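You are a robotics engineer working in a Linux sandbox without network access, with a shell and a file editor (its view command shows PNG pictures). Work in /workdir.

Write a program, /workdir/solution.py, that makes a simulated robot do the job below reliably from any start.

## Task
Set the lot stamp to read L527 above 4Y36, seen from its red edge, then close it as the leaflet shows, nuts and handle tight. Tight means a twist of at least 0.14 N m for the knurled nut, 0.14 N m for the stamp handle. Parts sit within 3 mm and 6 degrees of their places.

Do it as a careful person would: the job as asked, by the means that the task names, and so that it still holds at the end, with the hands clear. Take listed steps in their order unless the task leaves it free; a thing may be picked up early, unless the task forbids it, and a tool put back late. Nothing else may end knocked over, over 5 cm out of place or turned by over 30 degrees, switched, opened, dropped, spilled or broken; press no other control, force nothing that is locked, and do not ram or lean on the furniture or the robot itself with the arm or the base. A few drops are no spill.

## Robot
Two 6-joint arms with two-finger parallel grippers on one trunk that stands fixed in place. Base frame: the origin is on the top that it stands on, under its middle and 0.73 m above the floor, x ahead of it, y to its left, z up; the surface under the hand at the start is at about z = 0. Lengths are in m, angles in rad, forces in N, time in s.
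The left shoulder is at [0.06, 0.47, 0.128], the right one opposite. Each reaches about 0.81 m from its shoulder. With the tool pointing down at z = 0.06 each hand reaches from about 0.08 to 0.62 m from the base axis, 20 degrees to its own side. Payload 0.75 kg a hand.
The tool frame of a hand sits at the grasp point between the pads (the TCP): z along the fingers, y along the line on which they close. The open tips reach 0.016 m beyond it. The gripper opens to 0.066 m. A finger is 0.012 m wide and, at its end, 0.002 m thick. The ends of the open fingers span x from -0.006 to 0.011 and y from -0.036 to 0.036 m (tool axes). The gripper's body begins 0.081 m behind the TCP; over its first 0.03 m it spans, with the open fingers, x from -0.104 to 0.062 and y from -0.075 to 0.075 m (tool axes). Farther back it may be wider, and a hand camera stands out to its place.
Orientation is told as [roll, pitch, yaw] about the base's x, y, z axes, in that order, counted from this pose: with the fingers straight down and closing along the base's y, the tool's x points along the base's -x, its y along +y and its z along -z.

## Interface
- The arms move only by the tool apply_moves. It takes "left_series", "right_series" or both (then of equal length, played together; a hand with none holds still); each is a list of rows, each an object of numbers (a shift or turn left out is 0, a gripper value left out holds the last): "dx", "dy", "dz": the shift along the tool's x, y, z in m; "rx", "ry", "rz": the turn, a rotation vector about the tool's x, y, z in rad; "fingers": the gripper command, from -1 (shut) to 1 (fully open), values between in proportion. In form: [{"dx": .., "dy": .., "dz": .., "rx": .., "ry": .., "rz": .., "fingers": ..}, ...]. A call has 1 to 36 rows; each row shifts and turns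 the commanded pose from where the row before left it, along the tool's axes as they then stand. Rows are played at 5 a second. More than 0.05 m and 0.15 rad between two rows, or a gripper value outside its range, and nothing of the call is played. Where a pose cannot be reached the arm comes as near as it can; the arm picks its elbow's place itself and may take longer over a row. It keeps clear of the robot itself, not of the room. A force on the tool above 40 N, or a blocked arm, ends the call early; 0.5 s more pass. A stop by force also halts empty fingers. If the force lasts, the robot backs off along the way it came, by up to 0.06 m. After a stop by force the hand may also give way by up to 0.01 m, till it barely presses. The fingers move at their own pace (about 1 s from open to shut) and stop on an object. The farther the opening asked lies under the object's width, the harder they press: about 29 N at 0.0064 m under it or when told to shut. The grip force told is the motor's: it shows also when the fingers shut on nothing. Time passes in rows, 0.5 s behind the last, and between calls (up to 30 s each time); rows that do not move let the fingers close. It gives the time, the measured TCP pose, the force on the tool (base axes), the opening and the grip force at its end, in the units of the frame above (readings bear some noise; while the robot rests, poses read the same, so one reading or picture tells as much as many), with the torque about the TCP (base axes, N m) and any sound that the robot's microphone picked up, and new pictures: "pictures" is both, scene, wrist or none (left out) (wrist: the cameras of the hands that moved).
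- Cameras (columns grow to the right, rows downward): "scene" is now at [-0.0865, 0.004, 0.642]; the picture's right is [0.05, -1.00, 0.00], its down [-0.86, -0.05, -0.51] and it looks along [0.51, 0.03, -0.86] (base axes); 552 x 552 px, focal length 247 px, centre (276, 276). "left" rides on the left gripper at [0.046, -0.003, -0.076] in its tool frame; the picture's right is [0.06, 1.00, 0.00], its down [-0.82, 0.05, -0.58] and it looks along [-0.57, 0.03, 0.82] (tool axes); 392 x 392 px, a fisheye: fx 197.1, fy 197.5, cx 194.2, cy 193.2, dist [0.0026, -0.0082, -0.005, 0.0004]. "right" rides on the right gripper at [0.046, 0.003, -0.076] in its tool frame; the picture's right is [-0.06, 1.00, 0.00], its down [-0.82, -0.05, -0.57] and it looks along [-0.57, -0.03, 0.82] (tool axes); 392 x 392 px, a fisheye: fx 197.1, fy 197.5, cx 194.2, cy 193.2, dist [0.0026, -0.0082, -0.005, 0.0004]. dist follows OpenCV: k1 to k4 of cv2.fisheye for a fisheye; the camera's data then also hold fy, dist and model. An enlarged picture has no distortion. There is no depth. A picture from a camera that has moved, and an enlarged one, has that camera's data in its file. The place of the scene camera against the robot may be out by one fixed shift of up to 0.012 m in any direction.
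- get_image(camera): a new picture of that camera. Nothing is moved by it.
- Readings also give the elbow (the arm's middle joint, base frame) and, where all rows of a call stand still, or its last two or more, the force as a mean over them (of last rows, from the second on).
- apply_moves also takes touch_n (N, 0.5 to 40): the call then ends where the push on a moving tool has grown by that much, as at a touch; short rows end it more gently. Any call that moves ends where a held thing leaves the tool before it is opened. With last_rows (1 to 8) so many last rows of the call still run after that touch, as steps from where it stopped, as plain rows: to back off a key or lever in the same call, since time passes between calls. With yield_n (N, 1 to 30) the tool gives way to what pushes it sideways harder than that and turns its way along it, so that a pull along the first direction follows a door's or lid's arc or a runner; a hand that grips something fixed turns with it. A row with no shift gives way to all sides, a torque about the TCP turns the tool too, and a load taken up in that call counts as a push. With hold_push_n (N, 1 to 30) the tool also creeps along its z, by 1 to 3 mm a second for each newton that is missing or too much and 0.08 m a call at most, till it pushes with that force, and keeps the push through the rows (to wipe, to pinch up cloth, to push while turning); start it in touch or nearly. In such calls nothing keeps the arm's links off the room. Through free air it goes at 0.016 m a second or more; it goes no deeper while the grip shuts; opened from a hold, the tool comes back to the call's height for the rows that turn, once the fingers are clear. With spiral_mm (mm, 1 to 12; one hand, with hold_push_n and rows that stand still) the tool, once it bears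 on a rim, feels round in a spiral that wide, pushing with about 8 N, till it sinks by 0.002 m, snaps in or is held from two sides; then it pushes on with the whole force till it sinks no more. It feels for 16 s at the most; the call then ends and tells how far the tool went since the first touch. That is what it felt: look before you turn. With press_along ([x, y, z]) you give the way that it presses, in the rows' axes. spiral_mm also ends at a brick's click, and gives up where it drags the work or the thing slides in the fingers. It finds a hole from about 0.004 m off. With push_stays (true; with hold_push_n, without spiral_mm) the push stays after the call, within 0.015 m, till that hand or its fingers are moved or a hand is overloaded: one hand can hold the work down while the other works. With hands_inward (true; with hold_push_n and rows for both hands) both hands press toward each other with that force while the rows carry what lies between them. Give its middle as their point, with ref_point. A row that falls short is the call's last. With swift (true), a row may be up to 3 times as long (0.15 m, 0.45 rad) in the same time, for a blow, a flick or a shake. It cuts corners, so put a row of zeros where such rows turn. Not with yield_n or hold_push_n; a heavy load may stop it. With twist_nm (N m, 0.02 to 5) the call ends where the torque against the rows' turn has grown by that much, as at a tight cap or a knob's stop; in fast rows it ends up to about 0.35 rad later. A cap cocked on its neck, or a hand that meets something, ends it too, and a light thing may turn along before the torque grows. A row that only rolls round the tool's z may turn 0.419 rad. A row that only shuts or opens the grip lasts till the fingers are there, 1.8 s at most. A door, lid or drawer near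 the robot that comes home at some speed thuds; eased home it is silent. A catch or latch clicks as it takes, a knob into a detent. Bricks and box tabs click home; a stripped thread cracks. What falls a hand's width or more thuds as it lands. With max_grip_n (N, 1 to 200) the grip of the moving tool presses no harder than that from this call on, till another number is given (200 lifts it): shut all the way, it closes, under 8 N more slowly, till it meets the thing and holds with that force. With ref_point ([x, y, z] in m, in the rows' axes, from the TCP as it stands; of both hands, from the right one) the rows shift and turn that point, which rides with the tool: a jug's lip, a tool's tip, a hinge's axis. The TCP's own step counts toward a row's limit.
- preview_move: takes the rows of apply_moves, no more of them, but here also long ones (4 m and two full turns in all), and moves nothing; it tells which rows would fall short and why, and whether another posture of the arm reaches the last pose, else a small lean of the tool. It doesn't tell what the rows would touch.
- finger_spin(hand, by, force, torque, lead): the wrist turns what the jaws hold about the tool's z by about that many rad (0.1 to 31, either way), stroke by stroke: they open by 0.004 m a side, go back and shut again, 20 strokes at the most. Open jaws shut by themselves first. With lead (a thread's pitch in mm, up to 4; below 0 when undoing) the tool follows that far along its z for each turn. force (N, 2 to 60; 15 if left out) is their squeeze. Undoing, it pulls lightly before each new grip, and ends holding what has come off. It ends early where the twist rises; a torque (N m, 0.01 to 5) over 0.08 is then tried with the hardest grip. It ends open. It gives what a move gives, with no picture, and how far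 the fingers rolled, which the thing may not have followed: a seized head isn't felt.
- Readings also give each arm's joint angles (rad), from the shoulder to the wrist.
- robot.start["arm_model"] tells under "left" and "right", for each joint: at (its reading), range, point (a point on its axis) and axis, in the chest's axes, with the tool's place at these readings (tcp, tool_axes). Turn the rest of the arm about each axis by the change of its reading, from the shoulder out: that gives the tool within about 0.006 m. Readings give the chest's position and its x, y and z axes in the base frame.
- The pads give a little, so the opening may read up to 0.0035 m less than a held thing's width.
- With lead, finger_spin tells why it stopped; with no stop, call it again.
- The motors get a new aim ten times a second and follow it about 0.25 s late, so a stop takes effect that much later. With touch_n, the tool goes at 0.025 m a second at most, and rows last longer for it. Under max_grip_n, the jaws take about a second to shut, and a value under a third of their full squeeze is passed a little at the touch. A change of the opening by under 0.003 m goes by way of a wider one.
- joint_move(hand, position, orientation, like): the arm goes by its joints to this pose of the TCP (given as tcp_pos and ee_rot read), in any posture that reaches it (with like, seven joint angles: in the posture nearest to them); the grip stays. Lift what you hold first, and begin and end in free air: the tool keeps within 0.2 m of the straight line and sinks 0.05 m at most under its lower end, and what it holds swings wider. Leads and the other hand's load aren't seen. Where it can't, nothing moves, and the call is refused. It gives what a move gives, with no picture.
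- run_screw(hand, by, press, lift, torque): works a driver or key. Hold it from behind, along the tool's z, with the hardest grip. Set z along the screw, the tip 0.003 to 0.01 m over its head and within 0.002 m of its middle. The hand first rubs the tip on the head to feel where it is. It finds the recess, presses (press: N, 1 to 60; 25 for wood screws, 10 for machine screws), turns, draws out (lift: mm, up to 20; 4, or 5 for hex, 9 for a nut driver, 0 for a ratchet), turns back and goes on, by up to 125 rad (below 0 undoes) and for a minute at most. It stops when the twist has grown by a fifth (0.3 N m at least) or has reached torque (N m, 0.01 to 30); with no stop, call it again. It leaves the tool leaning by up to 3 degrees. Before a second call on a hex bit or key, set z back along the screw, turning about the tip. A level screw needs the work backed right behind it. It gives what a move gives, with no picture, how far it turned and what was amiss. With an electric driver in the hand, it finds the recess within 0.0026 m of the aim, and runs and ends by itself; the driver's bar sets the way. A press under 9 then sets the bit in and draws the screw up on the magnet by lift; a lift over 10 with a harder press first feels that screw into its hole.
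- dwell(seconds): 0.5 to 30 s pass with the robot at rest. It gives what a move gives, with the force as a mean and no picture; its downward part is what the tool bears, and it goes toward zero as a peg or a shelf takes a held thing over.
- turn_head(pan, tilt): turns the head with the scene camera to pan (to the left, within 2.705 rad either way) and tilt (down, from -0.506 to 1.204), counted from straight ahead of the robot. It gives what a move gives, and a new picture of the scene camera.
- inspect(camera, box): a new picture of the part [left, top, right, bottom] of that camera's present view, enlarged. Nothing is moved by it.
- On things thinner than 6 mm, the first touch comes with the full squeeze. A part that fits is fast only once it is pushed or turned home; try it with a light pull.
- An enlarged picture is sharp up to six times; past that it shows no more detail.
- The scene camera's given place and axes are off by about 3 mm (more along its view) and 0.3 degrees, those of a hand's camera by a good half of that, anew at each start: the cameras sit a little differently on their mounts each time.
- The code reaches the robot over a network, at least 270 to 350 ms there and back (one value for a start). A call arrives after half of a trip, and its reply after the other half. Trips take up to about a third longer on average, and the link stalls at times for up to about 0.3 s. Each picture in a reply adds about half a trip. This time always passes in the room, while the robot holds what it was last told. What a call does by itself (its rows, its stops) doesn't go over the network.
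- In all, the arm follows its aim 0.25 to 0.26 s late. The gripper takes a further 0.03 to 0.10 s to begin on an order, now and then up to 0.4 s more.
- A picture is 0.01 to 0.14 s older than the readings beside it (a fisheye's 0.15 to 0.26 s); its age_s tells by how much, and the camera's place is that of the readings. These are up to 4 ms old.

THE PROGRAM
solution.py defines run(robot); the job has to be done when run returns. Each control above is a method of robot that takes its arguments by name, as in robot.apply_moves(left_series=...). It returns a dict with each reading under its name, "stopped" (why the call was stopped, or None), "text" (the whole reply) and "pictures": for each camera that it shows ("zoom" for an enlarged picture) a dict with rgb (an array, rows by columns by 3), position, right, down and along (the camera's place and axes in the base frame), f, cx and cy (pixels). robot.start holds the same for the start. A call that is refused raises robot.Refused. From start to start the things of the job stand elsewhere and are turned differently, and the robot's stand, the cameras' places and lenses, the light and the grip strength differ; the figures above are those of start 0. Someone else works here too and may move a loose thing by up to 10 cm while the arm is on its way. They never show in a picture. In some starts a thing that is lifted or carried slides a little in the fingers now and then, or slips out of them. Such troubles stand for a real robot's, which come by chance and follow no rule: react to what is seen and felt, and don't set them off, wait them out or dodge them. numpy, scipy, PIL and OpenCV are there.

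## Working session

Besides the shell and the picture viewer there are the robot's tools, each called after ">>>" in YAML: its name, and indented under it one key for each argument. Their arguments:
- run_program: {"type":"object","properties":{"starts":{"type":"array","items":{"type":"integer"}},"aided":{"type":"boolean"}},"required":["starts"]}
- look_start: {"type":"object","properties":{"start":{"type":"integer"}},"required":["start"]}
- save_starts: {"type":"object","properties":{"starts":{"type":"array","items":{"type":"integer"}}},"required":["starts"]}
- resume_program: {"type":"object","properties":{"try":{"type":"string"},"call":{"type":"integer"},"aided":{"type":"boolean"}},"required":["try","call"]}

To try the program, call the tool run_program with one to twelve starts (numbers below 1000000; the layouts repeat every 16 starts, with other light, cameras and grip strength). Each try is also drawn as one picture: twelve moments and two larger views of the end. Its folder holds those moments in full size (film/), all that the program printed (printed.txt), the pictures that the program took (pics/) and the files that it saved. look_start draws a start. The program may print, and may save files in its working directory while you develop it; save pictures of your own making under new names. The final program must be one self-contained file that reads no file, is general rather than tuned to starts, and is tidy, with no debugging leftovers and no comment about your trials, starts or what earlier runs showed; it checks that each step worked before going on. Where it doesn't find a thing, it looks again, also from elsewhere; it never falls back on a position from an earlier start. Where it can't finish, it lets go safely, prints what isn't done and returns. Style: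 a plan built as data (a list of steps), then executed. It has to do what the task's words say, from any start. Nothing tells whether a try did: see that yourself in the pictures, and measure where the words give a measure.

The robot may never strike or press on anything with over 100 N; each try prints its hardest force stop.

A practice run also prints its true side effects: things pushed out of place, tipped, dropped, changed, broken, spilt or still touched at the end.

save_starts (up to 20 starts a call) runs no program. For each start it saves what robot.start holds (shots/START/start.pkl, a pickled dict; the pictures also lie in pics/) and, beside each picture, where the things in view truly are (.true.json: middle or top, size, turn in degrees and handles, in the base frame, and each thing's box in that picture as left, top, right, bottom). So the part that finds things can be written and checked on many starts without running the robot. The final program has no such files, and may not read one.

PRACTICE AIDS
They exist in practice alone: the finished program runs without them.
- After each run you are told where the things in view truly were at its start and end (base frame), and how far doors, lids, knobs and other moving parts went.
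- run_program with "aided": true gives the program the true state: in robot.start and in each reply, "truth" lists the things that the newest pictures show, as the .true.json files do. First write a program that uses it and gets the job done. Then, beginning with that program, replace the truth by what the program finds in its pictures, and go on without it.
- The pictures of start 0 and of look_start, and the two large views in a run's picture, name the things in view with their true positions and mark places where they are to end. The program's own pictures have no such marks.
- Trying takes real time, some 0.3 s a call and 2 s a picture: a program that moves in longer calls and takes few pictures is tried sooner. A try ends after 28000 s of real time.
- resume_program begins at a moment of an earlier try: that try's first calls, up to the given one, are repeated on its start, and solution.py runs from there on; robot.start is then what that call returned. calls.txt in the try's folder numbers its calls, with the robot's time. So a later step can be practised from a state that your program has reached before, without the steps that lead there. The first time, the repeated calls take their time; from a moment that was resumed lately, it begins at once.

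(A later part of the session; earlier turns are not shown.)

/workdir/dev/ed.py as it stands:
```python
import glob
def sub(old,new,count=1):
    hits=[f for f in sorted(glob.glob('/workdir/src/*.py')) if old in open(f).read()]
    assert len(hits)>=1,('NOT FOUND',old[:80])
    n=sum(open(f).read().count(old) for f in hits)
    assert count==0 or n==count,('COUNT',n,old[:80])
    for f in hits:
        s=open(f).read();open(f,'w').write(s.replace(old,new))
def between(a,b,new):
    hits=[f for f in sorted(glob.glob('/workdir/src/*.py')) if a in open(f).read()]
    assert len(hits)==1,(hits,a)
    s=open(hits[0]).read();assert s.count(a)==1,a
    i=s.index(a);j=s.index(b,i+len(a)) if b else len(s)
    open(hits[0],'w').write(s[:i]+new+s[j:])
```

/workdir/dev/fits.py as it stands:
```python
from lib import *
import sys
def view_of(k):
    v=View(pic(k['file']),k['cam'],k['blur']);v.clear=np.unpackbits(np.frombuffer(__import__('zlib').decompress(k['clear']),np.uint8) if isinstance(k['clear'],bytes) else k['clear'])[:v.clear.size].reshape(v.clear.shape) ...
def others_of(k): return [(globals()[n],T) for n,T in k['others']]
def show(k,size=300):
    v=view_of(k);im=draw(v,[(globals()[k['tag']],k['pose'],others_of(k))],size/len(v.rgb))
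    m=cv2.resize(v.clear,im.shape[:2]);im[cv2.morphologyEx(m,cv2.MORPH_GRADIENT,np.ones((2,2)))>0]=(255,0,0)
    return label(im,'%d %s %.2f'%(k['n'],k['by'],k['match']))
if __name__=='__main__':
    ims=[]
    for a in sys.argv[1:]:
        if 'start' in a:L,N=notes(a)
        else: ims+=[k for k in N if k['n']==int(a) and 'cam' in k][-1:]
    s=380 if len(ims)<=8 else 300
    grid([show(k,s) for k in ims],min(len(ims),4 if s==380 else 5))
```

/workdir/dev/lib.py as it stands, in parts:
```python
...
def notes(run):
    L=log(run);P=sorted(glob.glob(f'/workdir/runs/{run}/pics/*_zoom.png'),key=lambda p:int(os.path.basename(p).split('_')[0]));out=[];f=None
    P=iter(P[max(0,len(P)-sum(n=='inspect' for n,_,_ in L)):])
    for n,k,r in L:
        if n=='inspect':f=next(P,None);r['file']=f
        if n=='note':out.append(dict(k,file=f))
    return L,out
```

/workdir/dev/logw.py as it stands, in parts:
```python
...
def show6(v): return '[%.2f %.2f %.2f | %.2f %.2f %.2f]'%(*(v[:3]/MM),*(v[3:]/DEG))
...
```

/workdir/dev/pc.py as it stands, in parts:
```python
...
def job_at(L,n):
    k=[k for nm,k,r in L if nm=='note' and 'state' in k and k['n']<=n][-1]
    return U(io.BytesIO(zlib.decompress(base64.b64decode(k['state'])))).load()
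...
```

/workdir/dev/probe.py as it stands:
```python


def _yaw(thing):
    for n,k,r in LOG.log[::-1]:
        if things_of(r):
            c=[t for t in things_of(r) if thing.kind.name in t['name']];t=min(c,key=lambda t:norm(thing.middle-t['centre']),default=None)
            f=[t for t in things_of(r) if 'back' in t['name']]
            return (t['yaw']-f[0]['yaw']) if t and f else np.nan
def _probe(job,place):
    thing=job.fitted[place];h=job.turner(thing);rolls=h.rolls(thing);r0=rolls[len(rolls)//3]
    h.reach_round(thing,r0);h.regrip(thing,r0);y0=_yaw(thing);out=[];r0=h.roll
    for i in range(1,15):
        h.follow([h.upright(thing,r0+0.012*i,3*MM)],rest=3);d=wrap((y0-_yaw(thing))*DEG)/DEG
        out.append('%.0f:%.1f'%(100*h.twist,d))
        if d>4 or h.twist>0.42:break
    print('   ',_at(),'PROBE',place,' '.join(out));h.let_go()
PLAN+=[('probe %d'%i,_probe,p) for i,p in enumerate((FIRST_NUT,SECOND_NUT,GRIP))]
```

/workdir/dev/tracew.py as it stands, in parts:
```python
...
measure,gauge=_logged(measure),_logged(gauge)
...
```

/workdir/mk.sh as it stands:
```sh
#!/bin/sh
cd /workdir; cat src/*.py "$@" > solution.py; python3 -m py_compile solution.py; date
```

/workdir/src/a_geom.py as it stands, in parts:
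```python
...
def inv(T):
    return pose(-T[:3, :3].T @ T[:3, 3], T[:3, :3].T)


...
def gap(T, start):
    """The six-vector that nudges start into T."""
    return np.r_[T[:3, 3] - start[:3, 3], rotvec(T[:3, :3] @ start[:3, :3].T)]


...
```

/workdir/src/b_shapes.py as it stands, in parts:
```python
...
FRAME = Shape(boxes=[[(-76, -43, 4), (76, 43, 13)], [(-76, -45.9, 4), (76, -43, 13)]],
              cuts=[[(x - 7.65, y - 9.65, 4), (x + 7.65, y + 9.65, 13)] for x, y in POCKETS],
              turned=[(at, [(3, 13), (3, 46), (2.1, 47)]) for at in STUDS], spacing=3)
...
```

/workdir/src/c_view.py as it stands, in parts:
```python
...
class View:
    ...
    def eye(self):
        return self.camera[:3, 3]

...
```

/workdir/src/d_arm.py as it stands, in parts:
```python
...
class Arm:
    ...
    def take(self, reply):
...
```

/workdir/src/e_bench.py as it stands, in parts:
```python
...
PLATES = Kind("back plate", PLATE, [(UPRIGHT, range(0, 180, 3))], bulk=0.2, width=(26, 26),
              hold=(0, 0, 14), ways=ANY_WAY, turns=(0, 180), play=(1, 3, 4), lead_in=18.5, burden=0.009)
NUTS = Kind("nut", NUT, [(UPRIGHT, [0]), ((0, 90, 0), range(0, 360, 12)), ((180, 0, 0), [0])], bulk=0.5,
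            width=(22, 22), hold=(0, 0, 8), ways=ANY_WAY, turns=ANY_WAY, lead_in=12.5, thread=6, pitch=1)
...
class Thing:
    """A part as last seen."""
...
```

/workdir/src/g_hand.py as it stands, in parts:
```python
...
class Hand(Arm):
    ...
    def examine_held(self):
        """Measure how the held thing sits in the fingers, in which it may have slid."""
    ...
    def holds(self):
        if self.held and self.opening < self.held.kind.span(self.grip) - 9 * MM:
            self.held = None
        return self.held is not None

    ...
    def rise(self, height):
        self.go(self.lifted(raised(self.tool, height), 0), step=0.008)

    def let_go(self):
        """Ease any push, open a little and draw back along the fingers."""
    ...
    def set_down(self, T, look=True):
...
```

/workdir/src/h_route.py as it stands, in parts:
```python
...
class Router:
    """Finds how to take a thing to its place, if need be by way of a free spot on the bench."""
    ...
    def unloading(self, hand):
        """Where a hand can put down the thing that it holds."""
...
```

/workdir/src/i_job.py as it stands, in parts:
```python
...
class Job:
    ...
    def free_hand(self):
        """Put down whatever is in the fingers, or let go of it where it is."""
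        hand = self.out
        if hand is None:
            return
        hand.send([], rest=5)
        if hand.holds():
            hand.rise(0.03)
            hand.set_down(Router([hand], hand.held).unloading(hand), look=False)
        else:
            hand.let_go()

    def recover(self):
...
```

```bash
cd /workdir/dev; sed -i -E "s/^(sub|between)\('[a-z]_[a-z]+',/\1(/" e1.py; python3 e1.py; cd ..; ./mk.sh dev/logw.py dev/tracew.py; grep -n "def relieve" -B6 -A10 src/i_job.py; cd dev; cat > t1.py <<'E'
from fits import *
from pc import job_at
import time
for run,ns in (('020_start111',[486,507]),('020_start109',[628,658]),('020_start106',[462])):
  L,N=notes(run)
  for n in ns:
    k=[k for k in N if k['n']==n and 'cam' in k][-1]
    J=job_at(L,n);nm,kw,r=[e for e in L if e[0]=='apply_moves' and e[2]['n']<n][-1];h=J.hands['right_series' in kw];h.take(r)
    kind={'PLATE':PLATES,'NUT':NUTS}[k['tag']]
    if n!=507:g=inv(h.tool)@k['guesses'][0]
    h.held=Thing(kind,np.eye(4));h.grip=g;h.look_round=lambda *a,**kw:view_of(k)
    import lib;real=lib.gauge
    def gg(*a):
        f=real(*a);print('%.2f'%f.match,end=' ');return f
    lib.gauge=gg;t=time.time()
    try:h.examine_held()
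    except Setback as e:print(e)
    lib.gauge=real
    print(run,n,show6(gap(h.grip,g)),time.time()-t)
L,N=notes('020_start110')
for n in (379,409,431):
    k=[k for k in N if k['n']==n and 'cam' in k][-1]
    f=gauge(view_of(k),FRAME,k['guesses'],k['reach'],k['spread'],others_of(k));print(f.match,show6(gap(f.pose,k['guesses'][0])))
E
python3 t1.py
```

```text
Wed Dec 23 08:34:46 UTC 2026
200-    def screw(self, place, twist, short=-np.inf):
201-        if self.attempt and place in self.fitted:
202-            self.check([place])
203-        thing = self.fit(place)
204-        self.turner(thing).screw(thing, place, twist, short)
205-
206:    def relieve(self, place, other):
207-        """Ease the other nut, which levers the plate up against this one, and then tighten this one."""
208-        thing = self.fit(other)
209-        self.turner(thing).unscrew(thing, 2.0)
210-        self.screw(place, TIGHT)
211-
212-
213-SNUG, TIGHT = 0.11, 0.14 + 0.1                     # N m; tight leaves a margin for the wrist's friction
214-LETTERING = [Place(TYPES, (x, y, 0), sign) for (x, y), sign in zip(POCKETS, "L527" "4Y36")]
215-BACK = Place(PLATES, (0, 0, 28))
216-FIRST_NUT, SECOND_NUT = (Place(NUTS, (x, y, 34)) for x, y in STUDS)
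0.45 0.16 0.38 0.25 0.50 0.27 0.77 the back plate sits badly in the fingers
020_start111 486 [ -7.45   0.25  -1.20 | -0.76 -32.70 -0.03] 4.31524920463562
0.41 0.15 0.37 0.16 0.75 the back plate sits badly in the fingers
020_start111 507 [ -7.30  -0.09  -1.31 | -0.76 -32.92 -0.03] 3.446347713470459
0.71 020_start109 628 [  0.27  -0.05   6.07 | -0.07 -0.15  0.40] 0.2851839065551758
0.67 020_start109 658 [  0.53   0.08   4.43 | -0.19  1.42  1.54] 0.31034326553344727
0.59 020_start106 462 [  3.94  -0.28   8.88 | -0.44  2.65  0.83] 0.3245561122894287
0.6915406503027047 [  2.21   1.57  -1.94 |  0.05 -0.06  0.57]
0.4354207127936601 [ -0.11   0.01  -0.72 |  0.03 -0.01  0.15]
0.4321177888522905 [ -0.25   1.14  -1.29 |  0.02 -0.00  0.92]
```

```bash
cd /workdir/dev; cat > e1.py <<'E'
from ed import *
sub('''        if hand.holds():
            hand.rise(0.03)
            hand.set_down(Router([hand], hand.held).unloading(hand), look=False)
        else:
            hand.let_go()
''','''        with contextlib.suppress(Setback):
            if hand.holds():
                hand.rise(0.03)
            else:
                hand.let_go()
        if hand.holds():
            hand.set_down(Router([hand], hand.held).unloading(hand), look=False)
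''')
E
python3 e1.py; cd ..; ./mk.sh dev/logw.py dev/tracew.py dev/probe.py; cd dev; (timeout 570 python3 kin.py 0 1 2 3 4 5 6 7 > /tmp/k1.txt 2>&1 &) ; timeout 570 python3 kin.py 8 9 10 11 12 13 14 15 > /tmp/k2.txt 2>&1; sleep 5; cut -c1-330 /tmp/k1.txt /tmp/k2.txt
```

```text
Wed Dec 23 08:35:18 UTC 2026
0 views [8, 8] t1823 calls 741 pics 176 cpu 59 L:L | 5:L>(0.21 0.03)/15,15 | 5:R | 2:L>(0.21 0.03) | 2:R | 7:R | 4:L>(0.22 0.05) | 4:R | Y:L>(0.22 0.05) | Y:R | 3:L>(0.22 0.05) | 3:R | 6:L>(0.22 0.05) | 6:R | bac:R | nut:R | r5.2 | nut:R | r5.2 | han:R | r5.2
1 views [7, 8] t1709 calls 704 pics 172 cpu 47 L:L | 5:L | 2:L | 7:L | 4:L>(0.28 0.05) | 4:R | Y:R | typ:L>(0.28 0.03) 3s | typ:L>(0.28 0.05)/45,45 | 3:L | 6:L | bac:R | nut:R | r3.5 | nut:R | r5.2 | han:R | r5.2
2 views [8, 8] t1856 calls 746 pics 176 cpu 36 L:L | 5:L/15,15 | 2:L>(0.27 0.00) | 2:R | 7:L>(0.27 0.00) | 7:R | 4:L | Y:L>(0.27 0.00)/30,30 | Y:R | 3:L>(0.27 0.00) | 3:R | 6:L>(0.27 0.00) | 6:R | bac:R | nut:R>(0.26 0.00) | nut:L | l5.2 | nut:R | r5.2 | han:R | r5.2
3 views [8, 8] t1717 calls 700 pics 171 cpu 44 L:L | 5:L | 2:L | 7:L | 4:L | Y:L | 3:L | typ:L>(0.30 0.00)/45,45 | 6:L | bac:R>(0.15 0.12)/15,15 | bac:L | nut:L | l5.2 | nut:R>(0.26 0.00) 3s | nut:L/15,15 2s | l5.2 | han:R>(0.25 0.00) | han:L | l5.2
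4 views [8, 7] t1587 calls 656 pics 161 cpu 32 L:L | 5:L | 2:L | 7:L | 4:L | Y:L | 3:L | 6:L | bac:R | nut:L | l3.4 | nut:R | r5.2 | han:R | r5.2
5 views [7, 8] t1749 calls 746 pics 176 cpu 36 L:L | 5:L | 2:L | 7:L | 4:L | Y:L | 3:L>(0.27 0.00) | 3:R | 6:L>(0.27 0.00) | 6:R | bac:R | nut:R | r2.0 | nut:R | r5.2 | han:R | r5.2
8 views [7, 8] t1585 calls 642 pics 159 cpu 37 L:L | 5:L | 2:R | 7:L | 4:L | Y:L | 3:L | 6:L | bac:R | nut:R | r4.0 | nut:R | r5.2 | han:R | r5.2
9 views [8, 7] t1789 calls 738 pics 174 cpu 41 L:L | 5:L | 2:L | typ:L>(0.25 0.01) 3s | typ:R>(0.27 0.00)/45,45 | 7:L | 4:L | Y:L | 3:L | 6:L | bac:R>(0.15 -0.04) | bac:L | nut:R>(0.26 0.00) | nut:L | l5.2 | nut:R | r5.2 | han:R>(0.27 -0.01) | han:L | l5.2
10 views [8, 7] t1664 calls 688 pics 167 cpu 26 L:L | 5:L | 2:L | typ:L>(0.35 0.03)/45,45 | 7:L | 4:L | Y:R | 3:L | 6:L | bac:R | nut:L>(0.32 -0.01)/15,15 | nut:L | l3.6 | nut:R | r5.2 | han:R | r5.2
11 views [8, 7] t1796 calls 744 pics 176 cpu 28 L:L>(0.27 0.00)/15,15 | L:L | 5:L | 2:L | 7:L | 4:L | Y:L>(0.27 0.00)/45,45 | Y:L | typ:L>(0.27 0.00)/45,45 | 3:L | 6:L | bac:L | nut:R>(0.26 0.00) | nut:L | l5.2 | nut:R>(0.26 0.00) | nut:L | l5.2 | han:R>(0.27 0.00) | han:L | l5.2
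12 views [8, 8] t1555 calls 636 pics 158 cpu 29 L:L | 5:L | 2:L | 7:L | 4:R | Y:L | 3:L | 6:L | bac:R | nut:R | r5.2 | nut:R | r5.2 | han:R | r5.2
13 views [8, 7] t1784 calls 733 pics 176 cpu 40 L:L | 5:L | typ:L>(0.27 0.02)/45,45 | typ:L>(0.34 0.00)/60,30 s3 | 2:L | 7:L | 4:L | Y:L | 3:L | 6:L>(0.27 0.02) | 6:R | bac:R | nut:L>(0.28 0.00)/15,15 | nut:L | l5.2 | nut:R>(0.28 -0.00) | nut:L | l5.2 | han:R | r4.0
14 views [8, 8] t1536 calls 633 pics 158 cpu 29 L:L s4 | 5:L | 2:L | 7:L | 4:L | Y:L | 3:L | 6:L | bac:R | nut:R | r5.2 | nut:R | r5.2 | han:R | r5.2
15 views [6, 8] t1906 calls 793 pics 182 cpu 40 L:L>(0.25 0.00) | L:R | 5:R | 2:L>(0.25 0.00) | 2:R | 7:L>(0.25 0.00) | 7:R | 4:R | Y:L>(0.25 0.00) | Y:R | 3:L>(0.25 0.00) | 3:R | 6:R | bac:R>(0.16 0.03)/15,15 | bac:R | nut:R | r5.2 | nut:L>(0.26 0.00) | nut:R | r3.1 | han:R | r5.2
```

>>> run_program:
  starts: [113,114,115,117,118,121,122,123,124,125,126,127]
  aided: true

```text
start 113: the program ran to its end; ended at 2344 s after 1205 calls; force stops 0; side effects: none; picture: runs/021_start113/film.png
truly, at the start (base frame, m): stamp frame middle [0.175, -0.047, 0.024], turned 52.0 degrees; two type middle [0.455, 0.051, 0.014], turned -44.0 degrees; three type middle [0.186, 0.293, 0.009], turned 165.0 degrees; four type middle [0.432, 0.368, 0.022], turned -9.0 degrees; five type middle [0.269, 0.399, 0.022], turned 156.0 degrees; six type middle [0.133, 0.196, 0.014], turned 14.0 degrees; seven type middle [0.52, 0.343, 0.022], turned -103.0 degrees; letter l type middle [0.286, 0.117, 0.014], turned 103.0 degrees; letter y type middle [0.206, 0.078, 0.014], turned 90.0 degrees; stamp back plate middle [0.218, -0.309, 0.023], turned -33.0 degrees; knurled nut middle [0.418, -0.33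, 0.015], turned -75.0 degrees; knurled nut middle [0.476, -0.056, 0.007], turned -57.0 degrees; stamp handle middle [0.134, -0.182, 0.029], turned 89.0 degrees; nine type middle [0.383, 0.235, 0.022], turned -90.0 degrees; eight type middle [0.383, 0.295, 0.022], turned -90.0 degrees; lot stamp parts board middle [0.383, 0.325, 0.007], turned -90.0 degrees
truly, at the end (base frame, m): stamp frame middle [0.176, -0.048, 0.024], turned 51.0 degrees; two type middle [0.165, -0.024, 0.015], turned 51.0 degrees; three type middle [0.199, -0.052, 0.015], turned 51.0 degrees; four type middle [0.169, -0.087, 0.015], turned 51.0 degrees; five type middle [0.15, -0.041, 0.015], turned 50.0 degrees; six type middle [0.213, -0.033, 0.015], turned 51.0 degrees; seven type middle [0.18, -0.006, 0.015], turned 51.0 degrees; letter l type middle [0.136, -0.06, 0.015], turned 51.0 degrees; letter y type middle [0.184, -0.069, 0.015], turned 50.0 degrees; stamp back plate middle [0.174, -0.046, 0.045], turned 51.0 degrees; knurled nut middle [0.214, 0.001, 0.041], turned 175.0 degrees; knurled nut middle [0.135, -0.094, 0.041], turned 53.0 degrees; stamp handle middle [0.175, -0.046, 0.078], turned 64.0 degrees; blue jersey middle [0.142, -0.79, 0.022], its own corners (two of the hem, then the upper outer ends) [[0.192, -0.767, 0.003], [0.138, -0.796, 0.002], [0.109, -0.728, 0.001], [0.185, -0.905, 0.002]], the middle of its top edge [0.096, -0.825, 0.002], 22% lying open; letter m type middle [0.298, 0.355, 0.022], turned -90.0 degrees; lot stamp parts board middle [0.383, 0.325, 0.007], turned -90.0 degrees

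start 114: the program ran to its end; ended at 2428 s after 1202 calls; force stops 0; side effects: none; picture: runs/021_start114/film.png
truly, at the start (base frame, m): stamp frame middle [0.369, -0.019, 0.024], turned -92.0 degrees; two type middle [0.365, 0.518, 0.014], turned 99.0 degrees; three type middle [0.178, 0.244, 0.014], turned 2.0 degrees; four type middle [0.449, 0.048, 0.014], turned -114.0 degrees; five type middle [0.569, 0.325, 0.014], turned 89.0 degrees; six type middle [0.197, 0.182, 0.014], turned -82.0 degrees; seven type middle [0.099, 0.299, 0.014], turned -49.0 degrees; letter l type middle [0.419, 0.099, 0.014], turned 19.0 degrees; stamp back plate middle [0.287, -0.266, 0.024], turned -79.0 degrees; knurled nut middle [0.248, -0.131, 0.007], turned 116.0 degrees; knurled nut middle [0.429, -0.25, 0.015], turned 69.0 degrees; stamp handle middle [0.266, -0.507, 0.029], turned -129.0 degrees; lot stamp parts board middle [0.383, -0.305, 0.004], turned -90.0 degrees; nine type middle [0.383, 0.235, 0.022], turned -90.0 degrees; lot stamp leaflet middle [0.633, 0.01, 0.133], turned -90.0 degrees; eight type middle [0.383, 0.295, 0.022], turned -90.0 degrees
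truly, at the end (base frame, m): stamp frame middle [0.373, -0.017, 0.024], turned -93.0 degrees; two type middle [0.396, -0.03, 0.015], turned -93.0 degrees; three type middle [0.352, -0.027, 0.015], turned -93.0 degrees; four type middle [0.354, 0.018, 0.015], turned -93.0 degrees; five type middle [0.397, -0.007, 0.015], turned -93.0 degrees; six type middle [0.351, -0.05, 0.015], turned -93.0 degrees; seven type middle [0.395, -0.052, 0.015], turned -93.0 degrees; letter l type middle [0.398, 0.016, 0.015], turned -93.0 degrees; stamp back plate middle [0.375, -0.016, 0.045], turned -93.0 degrees; knurled nut middle [0.377, 0.045, 0.041], turned 18.0 degrees; knurled nut middle [0.371, -0.079, 0.041], turned 82.0 degrees; stamp handle middle [0.375, -0.016, 0.078], turned 63.0 degrees; letter m type middle [0.298, 0.355, 0.022], turned -90.0 degrees; blue jersey middle [0.142, -0.79, 0.022], its own corners (two of the hem, then the upper outer ends) [[0.192, -0.767, 0.003], [0.138, -0.796, 0.002], [0.109, -0.728, 0.001], [0.185, -0.905, 0.002]], the middle of its top edge [0.096, -0.825, 0.002], 22% lying open; lot stamp parts board middle [0.383, 0.325, 0.007], turned -90.0 degrees; eight type middle [0.383, 0.295, 0.022], turned -90.0 degrees

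start 115: the program ran to its end; ended at 2537 s after 1239 calls; force stops 0; side effects: none; picture: runs/021_start115/film.png
truly, at the start (base frame, m): stamp frame middle [0.427, 0.096, 0.024], turned -61.0 degrees; two type middle [0.327, 0.214, 0.014], turned 140.0 degrees; three type middle [0.497, 0.364, 0.022], turned 125.0 degrees; four type middle [0.346, 0.42, 0.022], turned -110.0 degrees; five type middle [0.313, 0.577, 0.014], turned -23.0 degrees; six type middle [0.275, 0.542, 0.011], turned -173.0 degrees; seven type middle [0.508, 0.552, 0.014], turned -157.0 degrees; letter l type middle [0.441, 0.376, 0.022], turned -87.0 degrees; letter y type middle [0.27, 0.064, 0.014], turned 170.0 degrees; stamp back plate middle [0.447, -0.208, 0.024], turned 84.0 degrees; knurled nut middle [0.223, 0.008, 0.007], turned 169.0 degrees; knurled nut middle [0.124, -0.257, 0.007], turned 47.0 degrees; stamp handle middle [0.468, -0.396, 0.029], turned 65.0 degrees; lot stamp parts board middle [0.347, -0.192, 0.004], turned -81.0 degrees; nine type middle [0.383, 0.285, 0.022], turned -90.0 degrees; lot stamp leaflet middle [0.633, 0.06, 0.133], turned -90.0 degrees
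truly, at the end (base frame, m): stamp frame middle [0.423, 0.096, 0.024], turned -68.0 degrees; two type middle [0.449, 0.094, 0.015], turned -68.0 degrees; three type middle [0.409, 0.078, 0.015], turned -68.0 degrees; four type middle [0.392, 0.12, 0.015], turned -68.0 degrees; five type middle [0.441, 0.115, 0.015], turned -68.0 degrees; six type middle [0.417, 0.057, 0.015], turned -68.0 degrees; letter y type middle [0.4, 0.099, 0.015], turned -68.0 degrees; stamp back plate middle [0.424, 0.096, 0.045], turned -68.0 degrees; knurled nut middle [0.402, 0.154, 0.041], turned 89.0 degrees; knurled nut middle [0.448, 0.039, 0.041], turned -141.0 degrees; stamp handle middle [0.424, 0.096, 0.078], turned 147.0 degrees; letter m type middle [0.298, 0.405, 0.022], turned -90.0 degrees; blue jersey middle [0.141, -0.74, 0.022], its own corners (two of the hem, then the upper outer ends) [[0.191, -0.717, 0.003], [0.137, -0.746, 0.002], [0.109, -0.678, 0.001], [0.185, -0.855, 0.002]], the middle of its top edge [0.096, -0.775, 0.002], 22% lying open; lot stamp parts board middle [0.383, 0.375, 0.007], turned -90.0 degrees; eight type middle [0.383, 0.345, 0.022], turned -90.0 degrees; nine type middle [0.383, 0.285, 0.022], turned -90.0 degrees

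start 117: the program ran to its end; ended at 1701 s after 778 calls; force stops 0; side effects: none; picture: runs/021_start117/film.png
truly, at the start (base frame, m): stamp frame middle [0.159, -0.067, 0.024], turned -29.0 degrees; two type middle [0.382, 0.361, 0.022], turned -64.0 degrees; three type middle [0.411, 0.49, 0.014], turned 97.0 degrees; four type middle [0.359, 0.408, 0.022], turned 176.0 degrees; five type middle [0.107, 0.141, 0.014], turned 77.0 degrees; six type middle [0.308, 0.492, 0.014], turned -32.0 degrees; seven type middle [0.217, 0.254, 0.022], turned 15.0 degrees; letter l type middle [0.453, 0.441, 0.014], turned 42.0 degrees; letter y type middle [0.406, 0.076, 0.014], turned 141.0 degrees; stamp back plate middle [0.227, -0.272, 0.024], turned -94.0 degrees; knurled nut middle [0.397, -0.075, 0.007], turned -170.0 degrees; knurled nut middle [0.435, -0.032, 0.007], turned -115.0 degrees; stamp handle middle [0.382, -0.402, 0.037], turned 102.0 degrees; nine type middle [0.333, 0.185, 0.022], turned -90.0 degrees; eight type middle [0.333, 0.245, 0.022], turned -90.0 degrees; lot stamp leaflet middle [0.583, -0.04, 0.133], turned -90.0 degrees
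truly, at the end (base frame, m): stamp frame middle [0.159, -0.067, 0.024], turned -28.0 degrees; two type middle [0.181, -0.053, 0.015], turned -28.0 degrees; three type middle [0.16, -0.091, 0.015], turned -29.0 degrees; four type middle [0.12, -0.07, 0.015], turned -29.0 degrees; five type middle [0.161, -0.042, 0.015], turned -28.0 degrees; six type middle [0.181, -0.102, 0.015], turned -29.0 degrees; seven type middle [0.201, -0.064, 0.015], turned -28.0 degrees; letter l type middle [0.14, -0.031, 0.015], turned -28.0 degrees; letter y type middle [0.14, -0.081, 0.015], turned -28.0 degrees; stamp back plate middle [0.24, -0.168, 0.039], turned -67.0 degrees; knurled nut middle [0.397, -0.075, 0.007], turned -170.0 degrees; knurled nut middle [0.435, -0.032, 0.007], turned -115.0 degrees; stamp handle middle [0.382, -0.402, 0.037], turned 102.0 degrees; lot stamp parts board middle [0.329, -0.38, 0.004], turned -89.0 degrees; letter m type middle [0.248, 0.305, 0.022], turned -90.0 degrees; blue jersey middle [0.091, -0.84, 0.022], its own corners (two of the hem, then the upper outer ends) [[0.141, -0.817, 0.003], [0.087, -0.846, 0.002], [0.059, -0.778, 0.001], [0.135, -0.955, 0.002]], the middle of its top edge [0.046, -0.875, 0.002], 22% lying open

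start 118: the program ran to its end; ended at 2454 s after 1277 calls; force stops 0; side effects: none; picture: runs/021_start118/film.png
truly, at the start (base frame, m): stamp frame middle [0.36, -0.074, 0.024], turned -91.0 degrees; two type middle [0.204, 0.452, 0.022], turned 52.0 degrees; three type middle [0.452, 0.061, 0.014], turned -116.0 degrees; four type middle [0.526, 0.474, 0.014], turned 76.0 degrees; five type middle [0.321, 0.072, 0.014], turned -50.0 degrees; six type middle [0.089, 0.251, 0.014], turned 30.0 degrees; seven type middle [0.397, 0.062, 0.014], turned -157.0 degrees; letter l type middle [0.449, 0.378, 0.022], turned -79.0 degrees; letter y type middle [0.551, 0.399, 0.014], turned 173.0 degrees; stamp back plate middle [0.336, -0.417, 0.024], turned 116.0 degrees; knurled nut middle [0.179, -0.243, 0.015], turned 66.0 degrees; knurled nut middle [0.452, -0.264, 0.015], turned 119.0 degrees; stamp handle middle [0.113, -0.136, 0.029], turned 42.0 degrees; nine type middle [0.333, 0.235, 0.022], turned -90.0 degrees; lot stamp parts board middle [0.309, -0.316, 0.004], turned -94.0 degrees; eight type middle [0.333, 0.295, 0.022], turned -90.0 degrees
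truly, at the end (base frame, m): stamp frame middle [0.361, -0.071, 0.024], turned -92.0 degrees; two type middle [0.384, -0.084, 0.015], turned -93.0 degrees; three type middle [0.341, -0.081, 0.015], turned -93.0 degrees; five type middle [0.385, -0.061, 0.015], turned -92.0 degrees; seven type middle [0.383, -0.106, 0.015], turned -93.0 degrees; stamp back plate middle [0.363, -0.071, 0.045], turned 87.0 degrees; knurled nut middle [0.36, -0.133, 0.041], turned 33.0 degrees; knurled nut middle [0.365, -0.009, 0.041], turned -141.0 degrees; stamp handle middle [0.363, -0.07, 0.078], turned -6.0 degrees; letter m type middle [0.248, 0.355, 0.022], turned -90.0 degrees; blue jersey middle [0.091, -0.79, 0.022], its own corners (two of the hem, then the upper outer ends) [[0.141, -0.767, 0.003], [0.087, -0.796, 0.002], [0.059, -0.728, 0.001], [0.135, -0.905, 0.002]], the middle of its top edge [0.046, -0.825, 0.002], 22% lying open; lot stamp parts board middle [0.333, 0.325, 0.007], turned -90.0 degrees; lot stamp parts board middle [0.309, -0.316, 0.004], turned -94.0 degrees; eight type middle [0.333, 0.295, 0.022], turned -90.0 degrees

start 121: the program ran to its end; ended at 2380 s after 1198 calls; force stops 0; side effects: none; picture: runs/021_start121/film.png
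truly, at the start (base frame, m): stamp frame middle [0.217, 0.12, 0.024], turned -128.0 degrees; two type middle [0.466, 0.373, 0.022], turned 36.0 degrees; three type middle [0.384, 0.561, 0.014], turned -109.0 degrees; four type middle [0.372, 0.324, 0.022], turned -43.0 degrees; five type middle [0.397, 0.082, 0.014], turned -40.0 degrees; six type middle [0.366, 0.164, 0.014], turned -2.0 degrees; seven type middle [0.358, 0.203, 0.011], turned -180.0 degrees; letter l type middle [0.22, 0.274, 0.022], turned 136.0 degrees; letter y type middle [0.54, 0.416, 0.014], turned -98.0 degrees; stamp back plate middle [0.249, -0.368, 0.024], turned -141.0 degrees; knurled nut middle [0.213, -0.233, 0.015], turned 80.0 degrees; knurled nut middle [0.355, -0.063, 0.007], turned 92.0 degrees; stamp handle middle [0.254, -0.094, 0.029], turned -111.0 degrees; nine type middle [0.333, 0.285, 0.022], turned -90.0 degrees; eight type middle [0.333, 0.345, 0.022], turned -90.0 degrees; lot stamp parts board middle [0.322, -0.276, 0.004], turned -89.0 degrees
truly, at the end (base frame, m): stamp frame middle [0.217, 0.122, 0.024], turned -132.0 degrees; two type middle [0.227, 0.097, 0.015], turned -133.0 degrees; three type middle [0.194, 0.126, 0.015], turned -132.0 degrees; four type middle [0.225, 0.16, 0.015], turned -132.0 degrees; five type middle [0.242, 0.114, 0.015], turned -133.0 degrees; six type middle [0.179, 0.11, 0.015], turned -132.0 degrees; seven type middle [0.211, 0.08, 0.015], turned -132.0 degrees; letter l type middle [0.257, 0.131, 0.015], turned -132.0 degrees; letter y type middle [0.21, 0.143, 0.015], turned -132.0 degrees; stamp back plate middle [0.218, 0.121, 0.045], turned -133.0 degrees; knurled nut middle [0.176, 0.075, 0.041], turned -115.0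 degrees; knurled nut middle [0.26, 0.166, 0.041], turned -17.0 degrees; stamp handle middle [0.218, 0.121, 0.078], turned -138.0 degrees; letter m type middle [0.248, 0.405, 0.022], turned -90.0 degrees; blue jersey middle [0.092, -0.74, 0.022], its own corners (two of the hem, then the upper outer ends) [[0.142, -0.717, 0.003], [0.088, -0.746, 0.002], [0.059, -0.678, 0.001], [0.135, -0.855, 0.002]], the middle of its top edge [0.046, -0.775, 0.002], 22% lying open; lot stamp parts board middle [0.333, 0.375, 0.007], turned -90.0 degrees

start 122: the program did not end by itself; ended at 35 s after 24 calls; force stops 0; side effects: none; picture: runs/021_start122/film.png
truly, at the start (base frame, m): stamp frame middle [0.195, 0.037, 0.024], turned -27.0 degrees; two type middle [0.341, 0.136, 0.014], turned -155.0 degrees; three type middle [0.515, 0.352, 0.022], turned -111.0 degrees; four type middle [0.465, 0.117, 0.014], turned 125.0 degrees; five type middle [0.512, 0.198, 0.022], turned 100.0 degrees; six type middle [0.144, 0.273, 0.014], turned 73.0 degrees; seven type middle [0.319, 0.505, 0.009], turned 60.0 degrees; letter l type middle [0.207, 0.174, 0.014], turned -12.0 degrees; letter y type middle [0.34, -0.05, 0.014], turned 96.0 degrees; stamp back plate middle [0.395, -0.393, 0.024], turned -17.0 degrees; knurled nut middle [0.347, -0.197, 0.015], turned 177.0 degrees; knurled nut middle [0.438, 0.008, 0.007], turned 10.0 degrees; stamp handle middle [0.288, -0.129, 0.029], turned -177.0 degrees; lot stamp parts board middle [0.36, -0.321, 0.004], turned -91.0 degrees; nine type middle [0.383, 0.235, 0.022], turned -90.0 degrees; eight type middle [0.383, 0.295, 0.022], turned -90.0 degrees
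truly, at the end (base frame, m): stamp frame middle [0.195, 0.037, 0.024], turned -27.0 degrees; two type middle [0.341, 0.136, 0.014], turned -155.0 degrees; three type middle [0.515, 0.352, 0.022], turned -111.0 degrees; four type middle [0.465, 0.117, 0.014], turned 125.0 degrees; five type middle [0.512, 0.198, 0.022], turned 100.0 degrees; six type middle [0.144, 0.273, 0.014], turned 73.0 degrees; seven type middle [0.319, 0.505, 0.009], turned 60.0 degrees; letter l type middle [0.207, 0.174, 0.014], turned -12.0 degrees; letter y type middle [0.34, -0.05, 0.014], turned 96.0 degrees; stamp back plate middle [0.395, -0.393, 0.024], turned -17.0 degrees; knurled nut middle [0.347, -0.197, 0.015], turned 177.0 degrees; knurled nut middle [0.438, 0.008, 0.007], turned 10.0 degrees; stamp handle middle [0.288, -0.129, 0.029], turned -177.0 degrees; blue jersey middle [0.141, -0.79, 0.022], its own corners (two of the hem, then the upper outer ends) [[0.191, -0.767, 0.003], [0.137, -0.796, 0.002], [0.109, -0.728, 0.001], [0.185, -0.905, 0.002]], the middle of its top edge [0.096, -0.825, 0.002], 22% lying open; letter m type middle [0.298, 0.355, 0.022], turned -90.0 degrees; lot stamp parts board middle [0.36, -0.321, 0.004], turned -91.0 degrees

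start 123: the program did not end by itself; ended at 33 s after 26 calls; force stops 0; side effects: none; picture: runs/021_start123/film.png
truly, at the start (base frame, m): stamp frame middle [0.187, 0.147, 0.024], turned 161.0 degrees; two type middle [0.309, 0.595, 0.014], turned -156.0 degrees; three type middle [0.347, 0.548, 0.009], turned -86.0 degrees; four type middle [0.204, 0.285, 0.014], turned -4.0 degrees; five type middle [0.509, 0.195, 0.014], turned 175.0 degrees; six type middle [0.502, 0.491, 0.022], turned -118.0 degrees; seven type middle [0.428, 0.32, 0.022], turned 90.0 degrees; letter l type middle [0.193, 0.441, 0.014], turned -90.0 degrees; letter y type middle [0.429, 0.205, 0.011], turned -39.0 degrees; stamp back plate middle [0.408, 0.051, 0.016], turned 129.0 degrees; knurled nut middle [0.243, -0.246, 0.015], turned 5.0 degrees; knurled nut middle [0.424, -0.096, 0.007], turned -168.0 degrees; stamp handle middle [0.484, -0.213, 0.037], turned -168.0 degrees; eight type middle [0.383, 0.345, 0.022], turned -90.0 degrees; letter m type middle [0.298, 0.405, 0.022], turned -90.0 degrees; nine type middle [0.383, 0.285, 0.022], turned -90.0 degrees
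truly, at the end (base frame, m): stamp frame middle [0.187, 0.147, 0.024], turned 161.0 degrees; two type middle [0.309, 0.595, 0.014], turned -156.0 degrees; three type middle [0.347, 0.548, 0.009], turned -86.0 degrees; four type middle [0.204, 0.285, 0.014], turned -4.0 degrees; five type middle [0.509, 0.195, 0.014], turned 175.0 degrees; six type middle [0.502, 0.491, 0.022], turned -118.0 degrees; seven type middle [0.428, 0.32, 0.022], turned 90.0 degrees; letter l type middle [0.193, 0.441, 0.014], turned -90.0 degrees; letter y type middle [0.429, 0.205, 0.011], turned -39.0 degrees; stamp back plate middle [0.408, 0.051, 0.016], turned 129.0 degrees; knurled nut middle [0.243, -0.246, 0.015], turned 5.0 degrees; knurled nut middle [0.424, -0.096, 0.007], turned -168.0 degrees; stamp handle middle [0.484, -0.213, 0.037], turned -168.0 degrees; letter m type middle [0.298, 0.405, 0.022], turned -90.0 degrees; blue jersey middle [0.141, -0.74, 0.022], its own corners (two of the hem, then the upper outer ends) [[0.191, -0.717, 0.003], [0.137, -0.746, 0.002], [0.109, -0.678, 0.001], [0.185, -0.855, 0.002]], the middle of its top edge [0.096, -0.775, 0.002], 22% lying open; lot stamp parts board middle [0.383, 0.375, 0.007], turned -90.0 degrees

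start 124: the program did not end by itself; ended at 36 s after 26 calls; force stops 0; side effects: none; picture: runs/021_start124/film.png
truly, at the start (base frame, m): stamp frame middle [0.231, 0.021, 0.024], turned -154.0 degrees; two type middle [0.371, 0.264, 0.022], turned -35.0 degrees; three type middle [0.333, 0.125, 0.014], turned -10.0 degrees; four type middle [0.426, -0.02, 0.014], turned 85.0 degrees; five type middle [0.143, 0.166, 0.014], turned 40.0 degrees; six type middle [0.569, 0.303, 0.014], turned -137.0 degrees; seven type middle [0.366, 0.346, 0.022], turned 44.0 degrees; letter l type middle [0.405, 0.054, 0.014], turned -84.0 degrees; letter y type middle [0.457, 0.319, 0.022], turned 150.0 degrees; stamp back plate middle [0.26, -0.208, 0.022], turned -98.0 degrees; knurled nut middle [0.181, -0.326, 0.015], turned 97.0 degrees; knurled nut middle [0.523, -0.323, 0.007], turned 149.0 degrees; stamp handle middle [0.404, -0.309, 0.037], turned 108.0 degrees; nine type middle [0.324, 0.229, 0.022], turned -92.0 degrees; eight type middle [0.326, 0.289, 0.022], turned -92.0 degrees; lot stamp parts board middle [0.327, 0.319, 0.007], turned -92.0 degrees
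truly, at the end (base frame, m): stamp frame middle [0.231, 0.021, 0.024], turned -154.0 degrees; two type middle [0.371, 0.264, 0.022], turned -35.0 degrees; three type middle [0.333, 0.125, 0.014], turned -10.0 degrees; four type middle [0.426, -0.02, 0.014], turned 85.0 degrees; five type middle [0.143, 0.166, 0.014], turned 40.0 degrees; six type middle [0.569, 0.303, 0.014], turned -137.0 degrees; seven type middle [0.366, 0.346, 0.022], turned 44.0 degrees; letter l type middle [0.405, 0.054, 0.014], turned -84.0 degrees; letter y type middle [0.457, 0.319, 0.022], turned 150.0 degrees; stamp back plate middle [0.26, -0.208, 0.022], turned -98.0 degrees; knurled nut middle [0.181, -0.326, 0.015], turned 97.0 degrees; knurled nut middle [0.523, -0.323, 0.007], turned 149.0 degrees; stamp handle middle [0.404, -0.309, 0.037], turned 108.0 degrees; letter m type middle [0.243, 0.352, 0.022], turned -92.0 degrees; lot stamp parts board middle [0.322, -0.374, 0.004], turned -95.0 degrees; blue jersey middle [0.092, -0.84, 0.022], its own corners (two of the hem, then the upper outer ends) [[0.142, -0.817, 0.003], [0.088, -0.846, 0.002], [0.059, -0.778, 0.001], [0.135, -0.955, 0.002]], the middle of its top edge [0.046, -0.875, 0.002], 22% lying open

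start 125: the program ran to its end; ended at 2396 s after 1203 calls; force stops 0; side effects: none; picture: runs/021_start125/film.png
truly, at the start (base frame, m): stamp frame middle [0.157, 0.027, 0.024], turned 99.0 degrees; two type middle [0.407, 0.505, 0.011], turned 31.0 degrees; three type middle [0.387, 0.537, 0.014], turned -59.0 degrees; four type middle [0.339, 0.326, 0.022], turned 83.0 degrees; five type middle [0.421, 0.063, 0.014], turned 160.0 degrees; six type middle [0.337, 0.122, 0.014], turned -47.0 degrees; seven type middle [0.527, 0.267, 0.022], turned 112.0 degrees; letter l type middle [0.247, 0.331, 0.022], turned -159.0 degrees; letter y type middle [0.331, 0.501, 0.009], turned -75.0 degrees; stamp back plate middle [0.293, -0.178, 0.024], turned -17.0 degrees; knurled nut middle [0.477, 0.048, 0.007], turned -178.0 degrees; knurled nut middle [0.346, -0.373, 0.015], turned -157.0 degrees; stamp handle middle [0.294, -0.348, 0.037], turned -61.0 degrees; nine type middle [0.383, 0.235, 0.022], turned -90.0 degrees; eight type middle [0.383, 0.295, 0.022], turned -90.0 degrees; lot stamp parts board middle [0.383, 0.325, 0.007], turned -90.0 degrees
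truly, at the end (base frame, m): stamp frame middle [0.156, 0.027, 0.024], turned 97.0 degrees; two type middle [0.131, 0.036, 0.015], turned 97.0 degrees; three type middle [0.175, 0.04, 0.015], turned 97.0 degrees; four type middle [0.18, -0.005, 0.015], turned 97.0 degrees; five type middle [0.134, 0.012, 0.015], turned 97.0 degrees; six type middle [0.172, 0.064, 0.015], turned 97.0 degrees; seven type middle [0.129, 0.058, 0.015], turned 97.0 degrees; letter l type middle [0.137, -0.01, 0.015], turned 97.0 degrees; letter y type middle [0.177, 0.018, 0.015], turned 97.0 degrees; stamp back plate middle [0.154, 0.027, 0.045], turned -83.0 degrees; knurled nut middle [0.162, -0.035, 0.041], turned -171.0 degrees; knurled nut middle [0.147, 0.088, 0.041], turned -149.0 degrees; stamp handle middle [0.154, 0.027, 0.078], turned -39.0 degrees; blue jersey middle [0.141, -0.79, 0.022], its own corners (two of the hem, then the upper outer ends) [[0.191, -0.767, 0.003], [0.137, -0.796, 0.002], [0.109, -0.728, 0.001], [0.185, -0.905, 0.002]], the middle of its top edge [0.096, -0.825, 0.002], 22% lying open; letter m type middle [0.298, 0.355, 0.022], turned -90.0 degrees; lot stamp parts board middle [0.383, 0.325, 0.007], turned -90.0 degrees

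start 126: the program ran to its end; ended at 2443 s after 1262 calls; force stops 0; side effects: none; picture: runs/021_start126/film.png
truly, at the start (base frame, m): stamp frame middle [0.241, 0.028, 0.024], turned 180.0 degrees; two type middle [0.504, 0.523, 0.014], turned -143.0 degrees; three type middle [0.481, 0.197, 0.022], turned 165.0 degrees; four type middle [0.26, 0.247, 0.022], turned 88.0 degrees; five type middle [0.338, 0.106, 0.014], turned 144.0 degrees; six type middle [0.379, 0.498, 0.014], turned 135.0 degrees; seven type middle [0.434, 0.332, 0.022], turned -12.0 degrees; letter l type middle [0.26, 0.354, 0.022], turned 57.0 degrees; letter y type middle [0.238, 0.143, 0.014], turned 6.0 degrees; stamp back plate middle [0.209, -0.142, 0.022], turned 93.0 degrees; knurled nut middle [0.455, -0.274, 0.015], turned 37.0 degrees; knurled nut middle [0.418, -0.056, 0.007], turned 16.0 degrees; stamp handle middle [0.393, -0.224, 0.037], turned 164.0 degrees; eight type middle [0.383, 0.295, 0.022], turned -90.0 degrees; nine type middle [0.383, 0.235, 0.022], turned -90.0 degrees; lot stamp parts board middle [0.383, 0.325, 0.007], turned -90.0 degrees
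truly, at the end (base frame, m): stamp frame middle [0.242, 0.009, 0.024], turned -180.0 degrees; two type middle [0.23, -0.015, 0.015], turned 180.0 degrees; three type middle [0.23, 0.029, 0.015], turned -180.0 degrees; four type middle [0.276, 0.029, 0.015], turned -180.0 degrees; five type middle [0.253, -0.015, 0.015], turned -180.0 degrees; six type middle [0.207, 0.029, 0.015], turned -180.0 degrees; seven type middle [0.207, -0.015, 0.015], turned 180.0 degrees; letter l type middle [0.276, -0.015, 0.015], turned -180.0 degrees; letter y type middle [0.253, 0.029, 0.015], turned -180.0 degrees; stamp back plate middle [0.242, 0.007, 0.045], turned 180.0 degrees; knurled nut middle [0.179, 0.007, 0.041], turned -119.0 degrees; knurled nut middle [0.303, 0.008, 0.041], turned -154.0 degrees; stamp handle middle [0.242, 0.007, 0.078], turned -149.0 degrees; blue jersey middle [0.141, -0.79, 0.022], its own corners (two of the hem, then the upper outer ends) [[0.191, -0.767, 0.003], [0.137, -0.796, 0.002], [0.109, -0.728, 0.001], [0.185, -0.905, 0.002]], the middle of its top edge [0.096, -0.825, 0.002], 22% lying open; letter m type middle [0.298, 0.355, 0.022], turned -90.0 degrees; lot stamp parts board middle [0.383, 0.325, 0.007], turned -90.0 degrees

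start 127: the program ran to its end; ended at 2673 s after 1377 calls; force stops 0; side effects: none; picture: runs/021_start127/film.png
truly, at the start (base frame, m): stamp frame middle [0.168, -0.112, 0.024], turned -173.0 degrees; two type middle [0.029, 0.201, 0.014], turned 101.0 degrees; three type middle [0.067, 0.13, 0.014], turned 81.0 degrees; four type middle [0.402, -0.063, 0.014], turned -100.0 degrees; five type middle [0.34, -0.058, 0.014], turned -36.0 degrees; six type middle [0.28, 0.073, 0.014], turned 54.0 degrees; seven type middle [0.231, 0.175, 0.022], turned 149.0 degrees; letter l type middle [0.423, 0.266, 0.022], turned -116.0 degrees; letter y type middle [0.223, 0.111, 0.014], turned -11.0 degrees; stamp back plate middle [0.201, -0.473, 0.024], turned 84.0 degrees; knurled nut middle [0.365, 0.071, 0.007], turned 97.0 degrees; knurled nut middle [0.321, -0.007, 0.007], turned 110.0 degrees; stamp handle middle [0.189, -0.261, 0.037], turned -133.0 degrees; lot stamp parts board middle [0.271, -0.388, 0.004], turned -93.0 degrees; lot stamp parts board middle [0.283, 0.275, 0.007], turned -90.0 degrees; eight type middle [0.283, 0.245, 0.022], turned -90.0 degrees
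truly, at the end (base frame, m): stamp frame middle [0.168, -0.112, 0.024], turned -173.0 degrees; two type middle [0.159, -0.137, 0.015], turned -174.0 degrees; four type middle [0.2, -0.088, 0.015], turned -174.0 degrees; five type middle [0.181, -0.134, 0.015], turned -173.0 degrees; six type middle [0.132, -0.096, 0.015], turned -173.0 degrees; seven type middle [0.136, -0.139, 0.015], turned -173.0 degrees; letter l type middle [0.205, -0.132, 0.015], turned -173.0 degrees; letter y type middle [0.177, -0.091, 0.015], turned -173.0 degrees; stamp back plate middle [0.167, -0.113, 0.045], turned -173.0 degrees; knurled nut middle [0.106, -0.121, 0.041], turned 26.0 degrees; knurled nut middle [0.23, -0.107, 0.041], turned 15.0 degrees; stamp handle middle [0.167, -0.113, 0.078], turned -126.0 degrees; lot stamp parts board middle [0.271, -0.388, 0.004], turned -93.0 degrees; letter m type middle [0.198, 0.305, 0.022], turned -90.0 degrees; carton of grey buttons middle [0.597, -0.585, 0.495], turned -92.0 degrees; carton of brown buttons middle [0.597, -0.494, 0.495], turned -87.0 degrees
```

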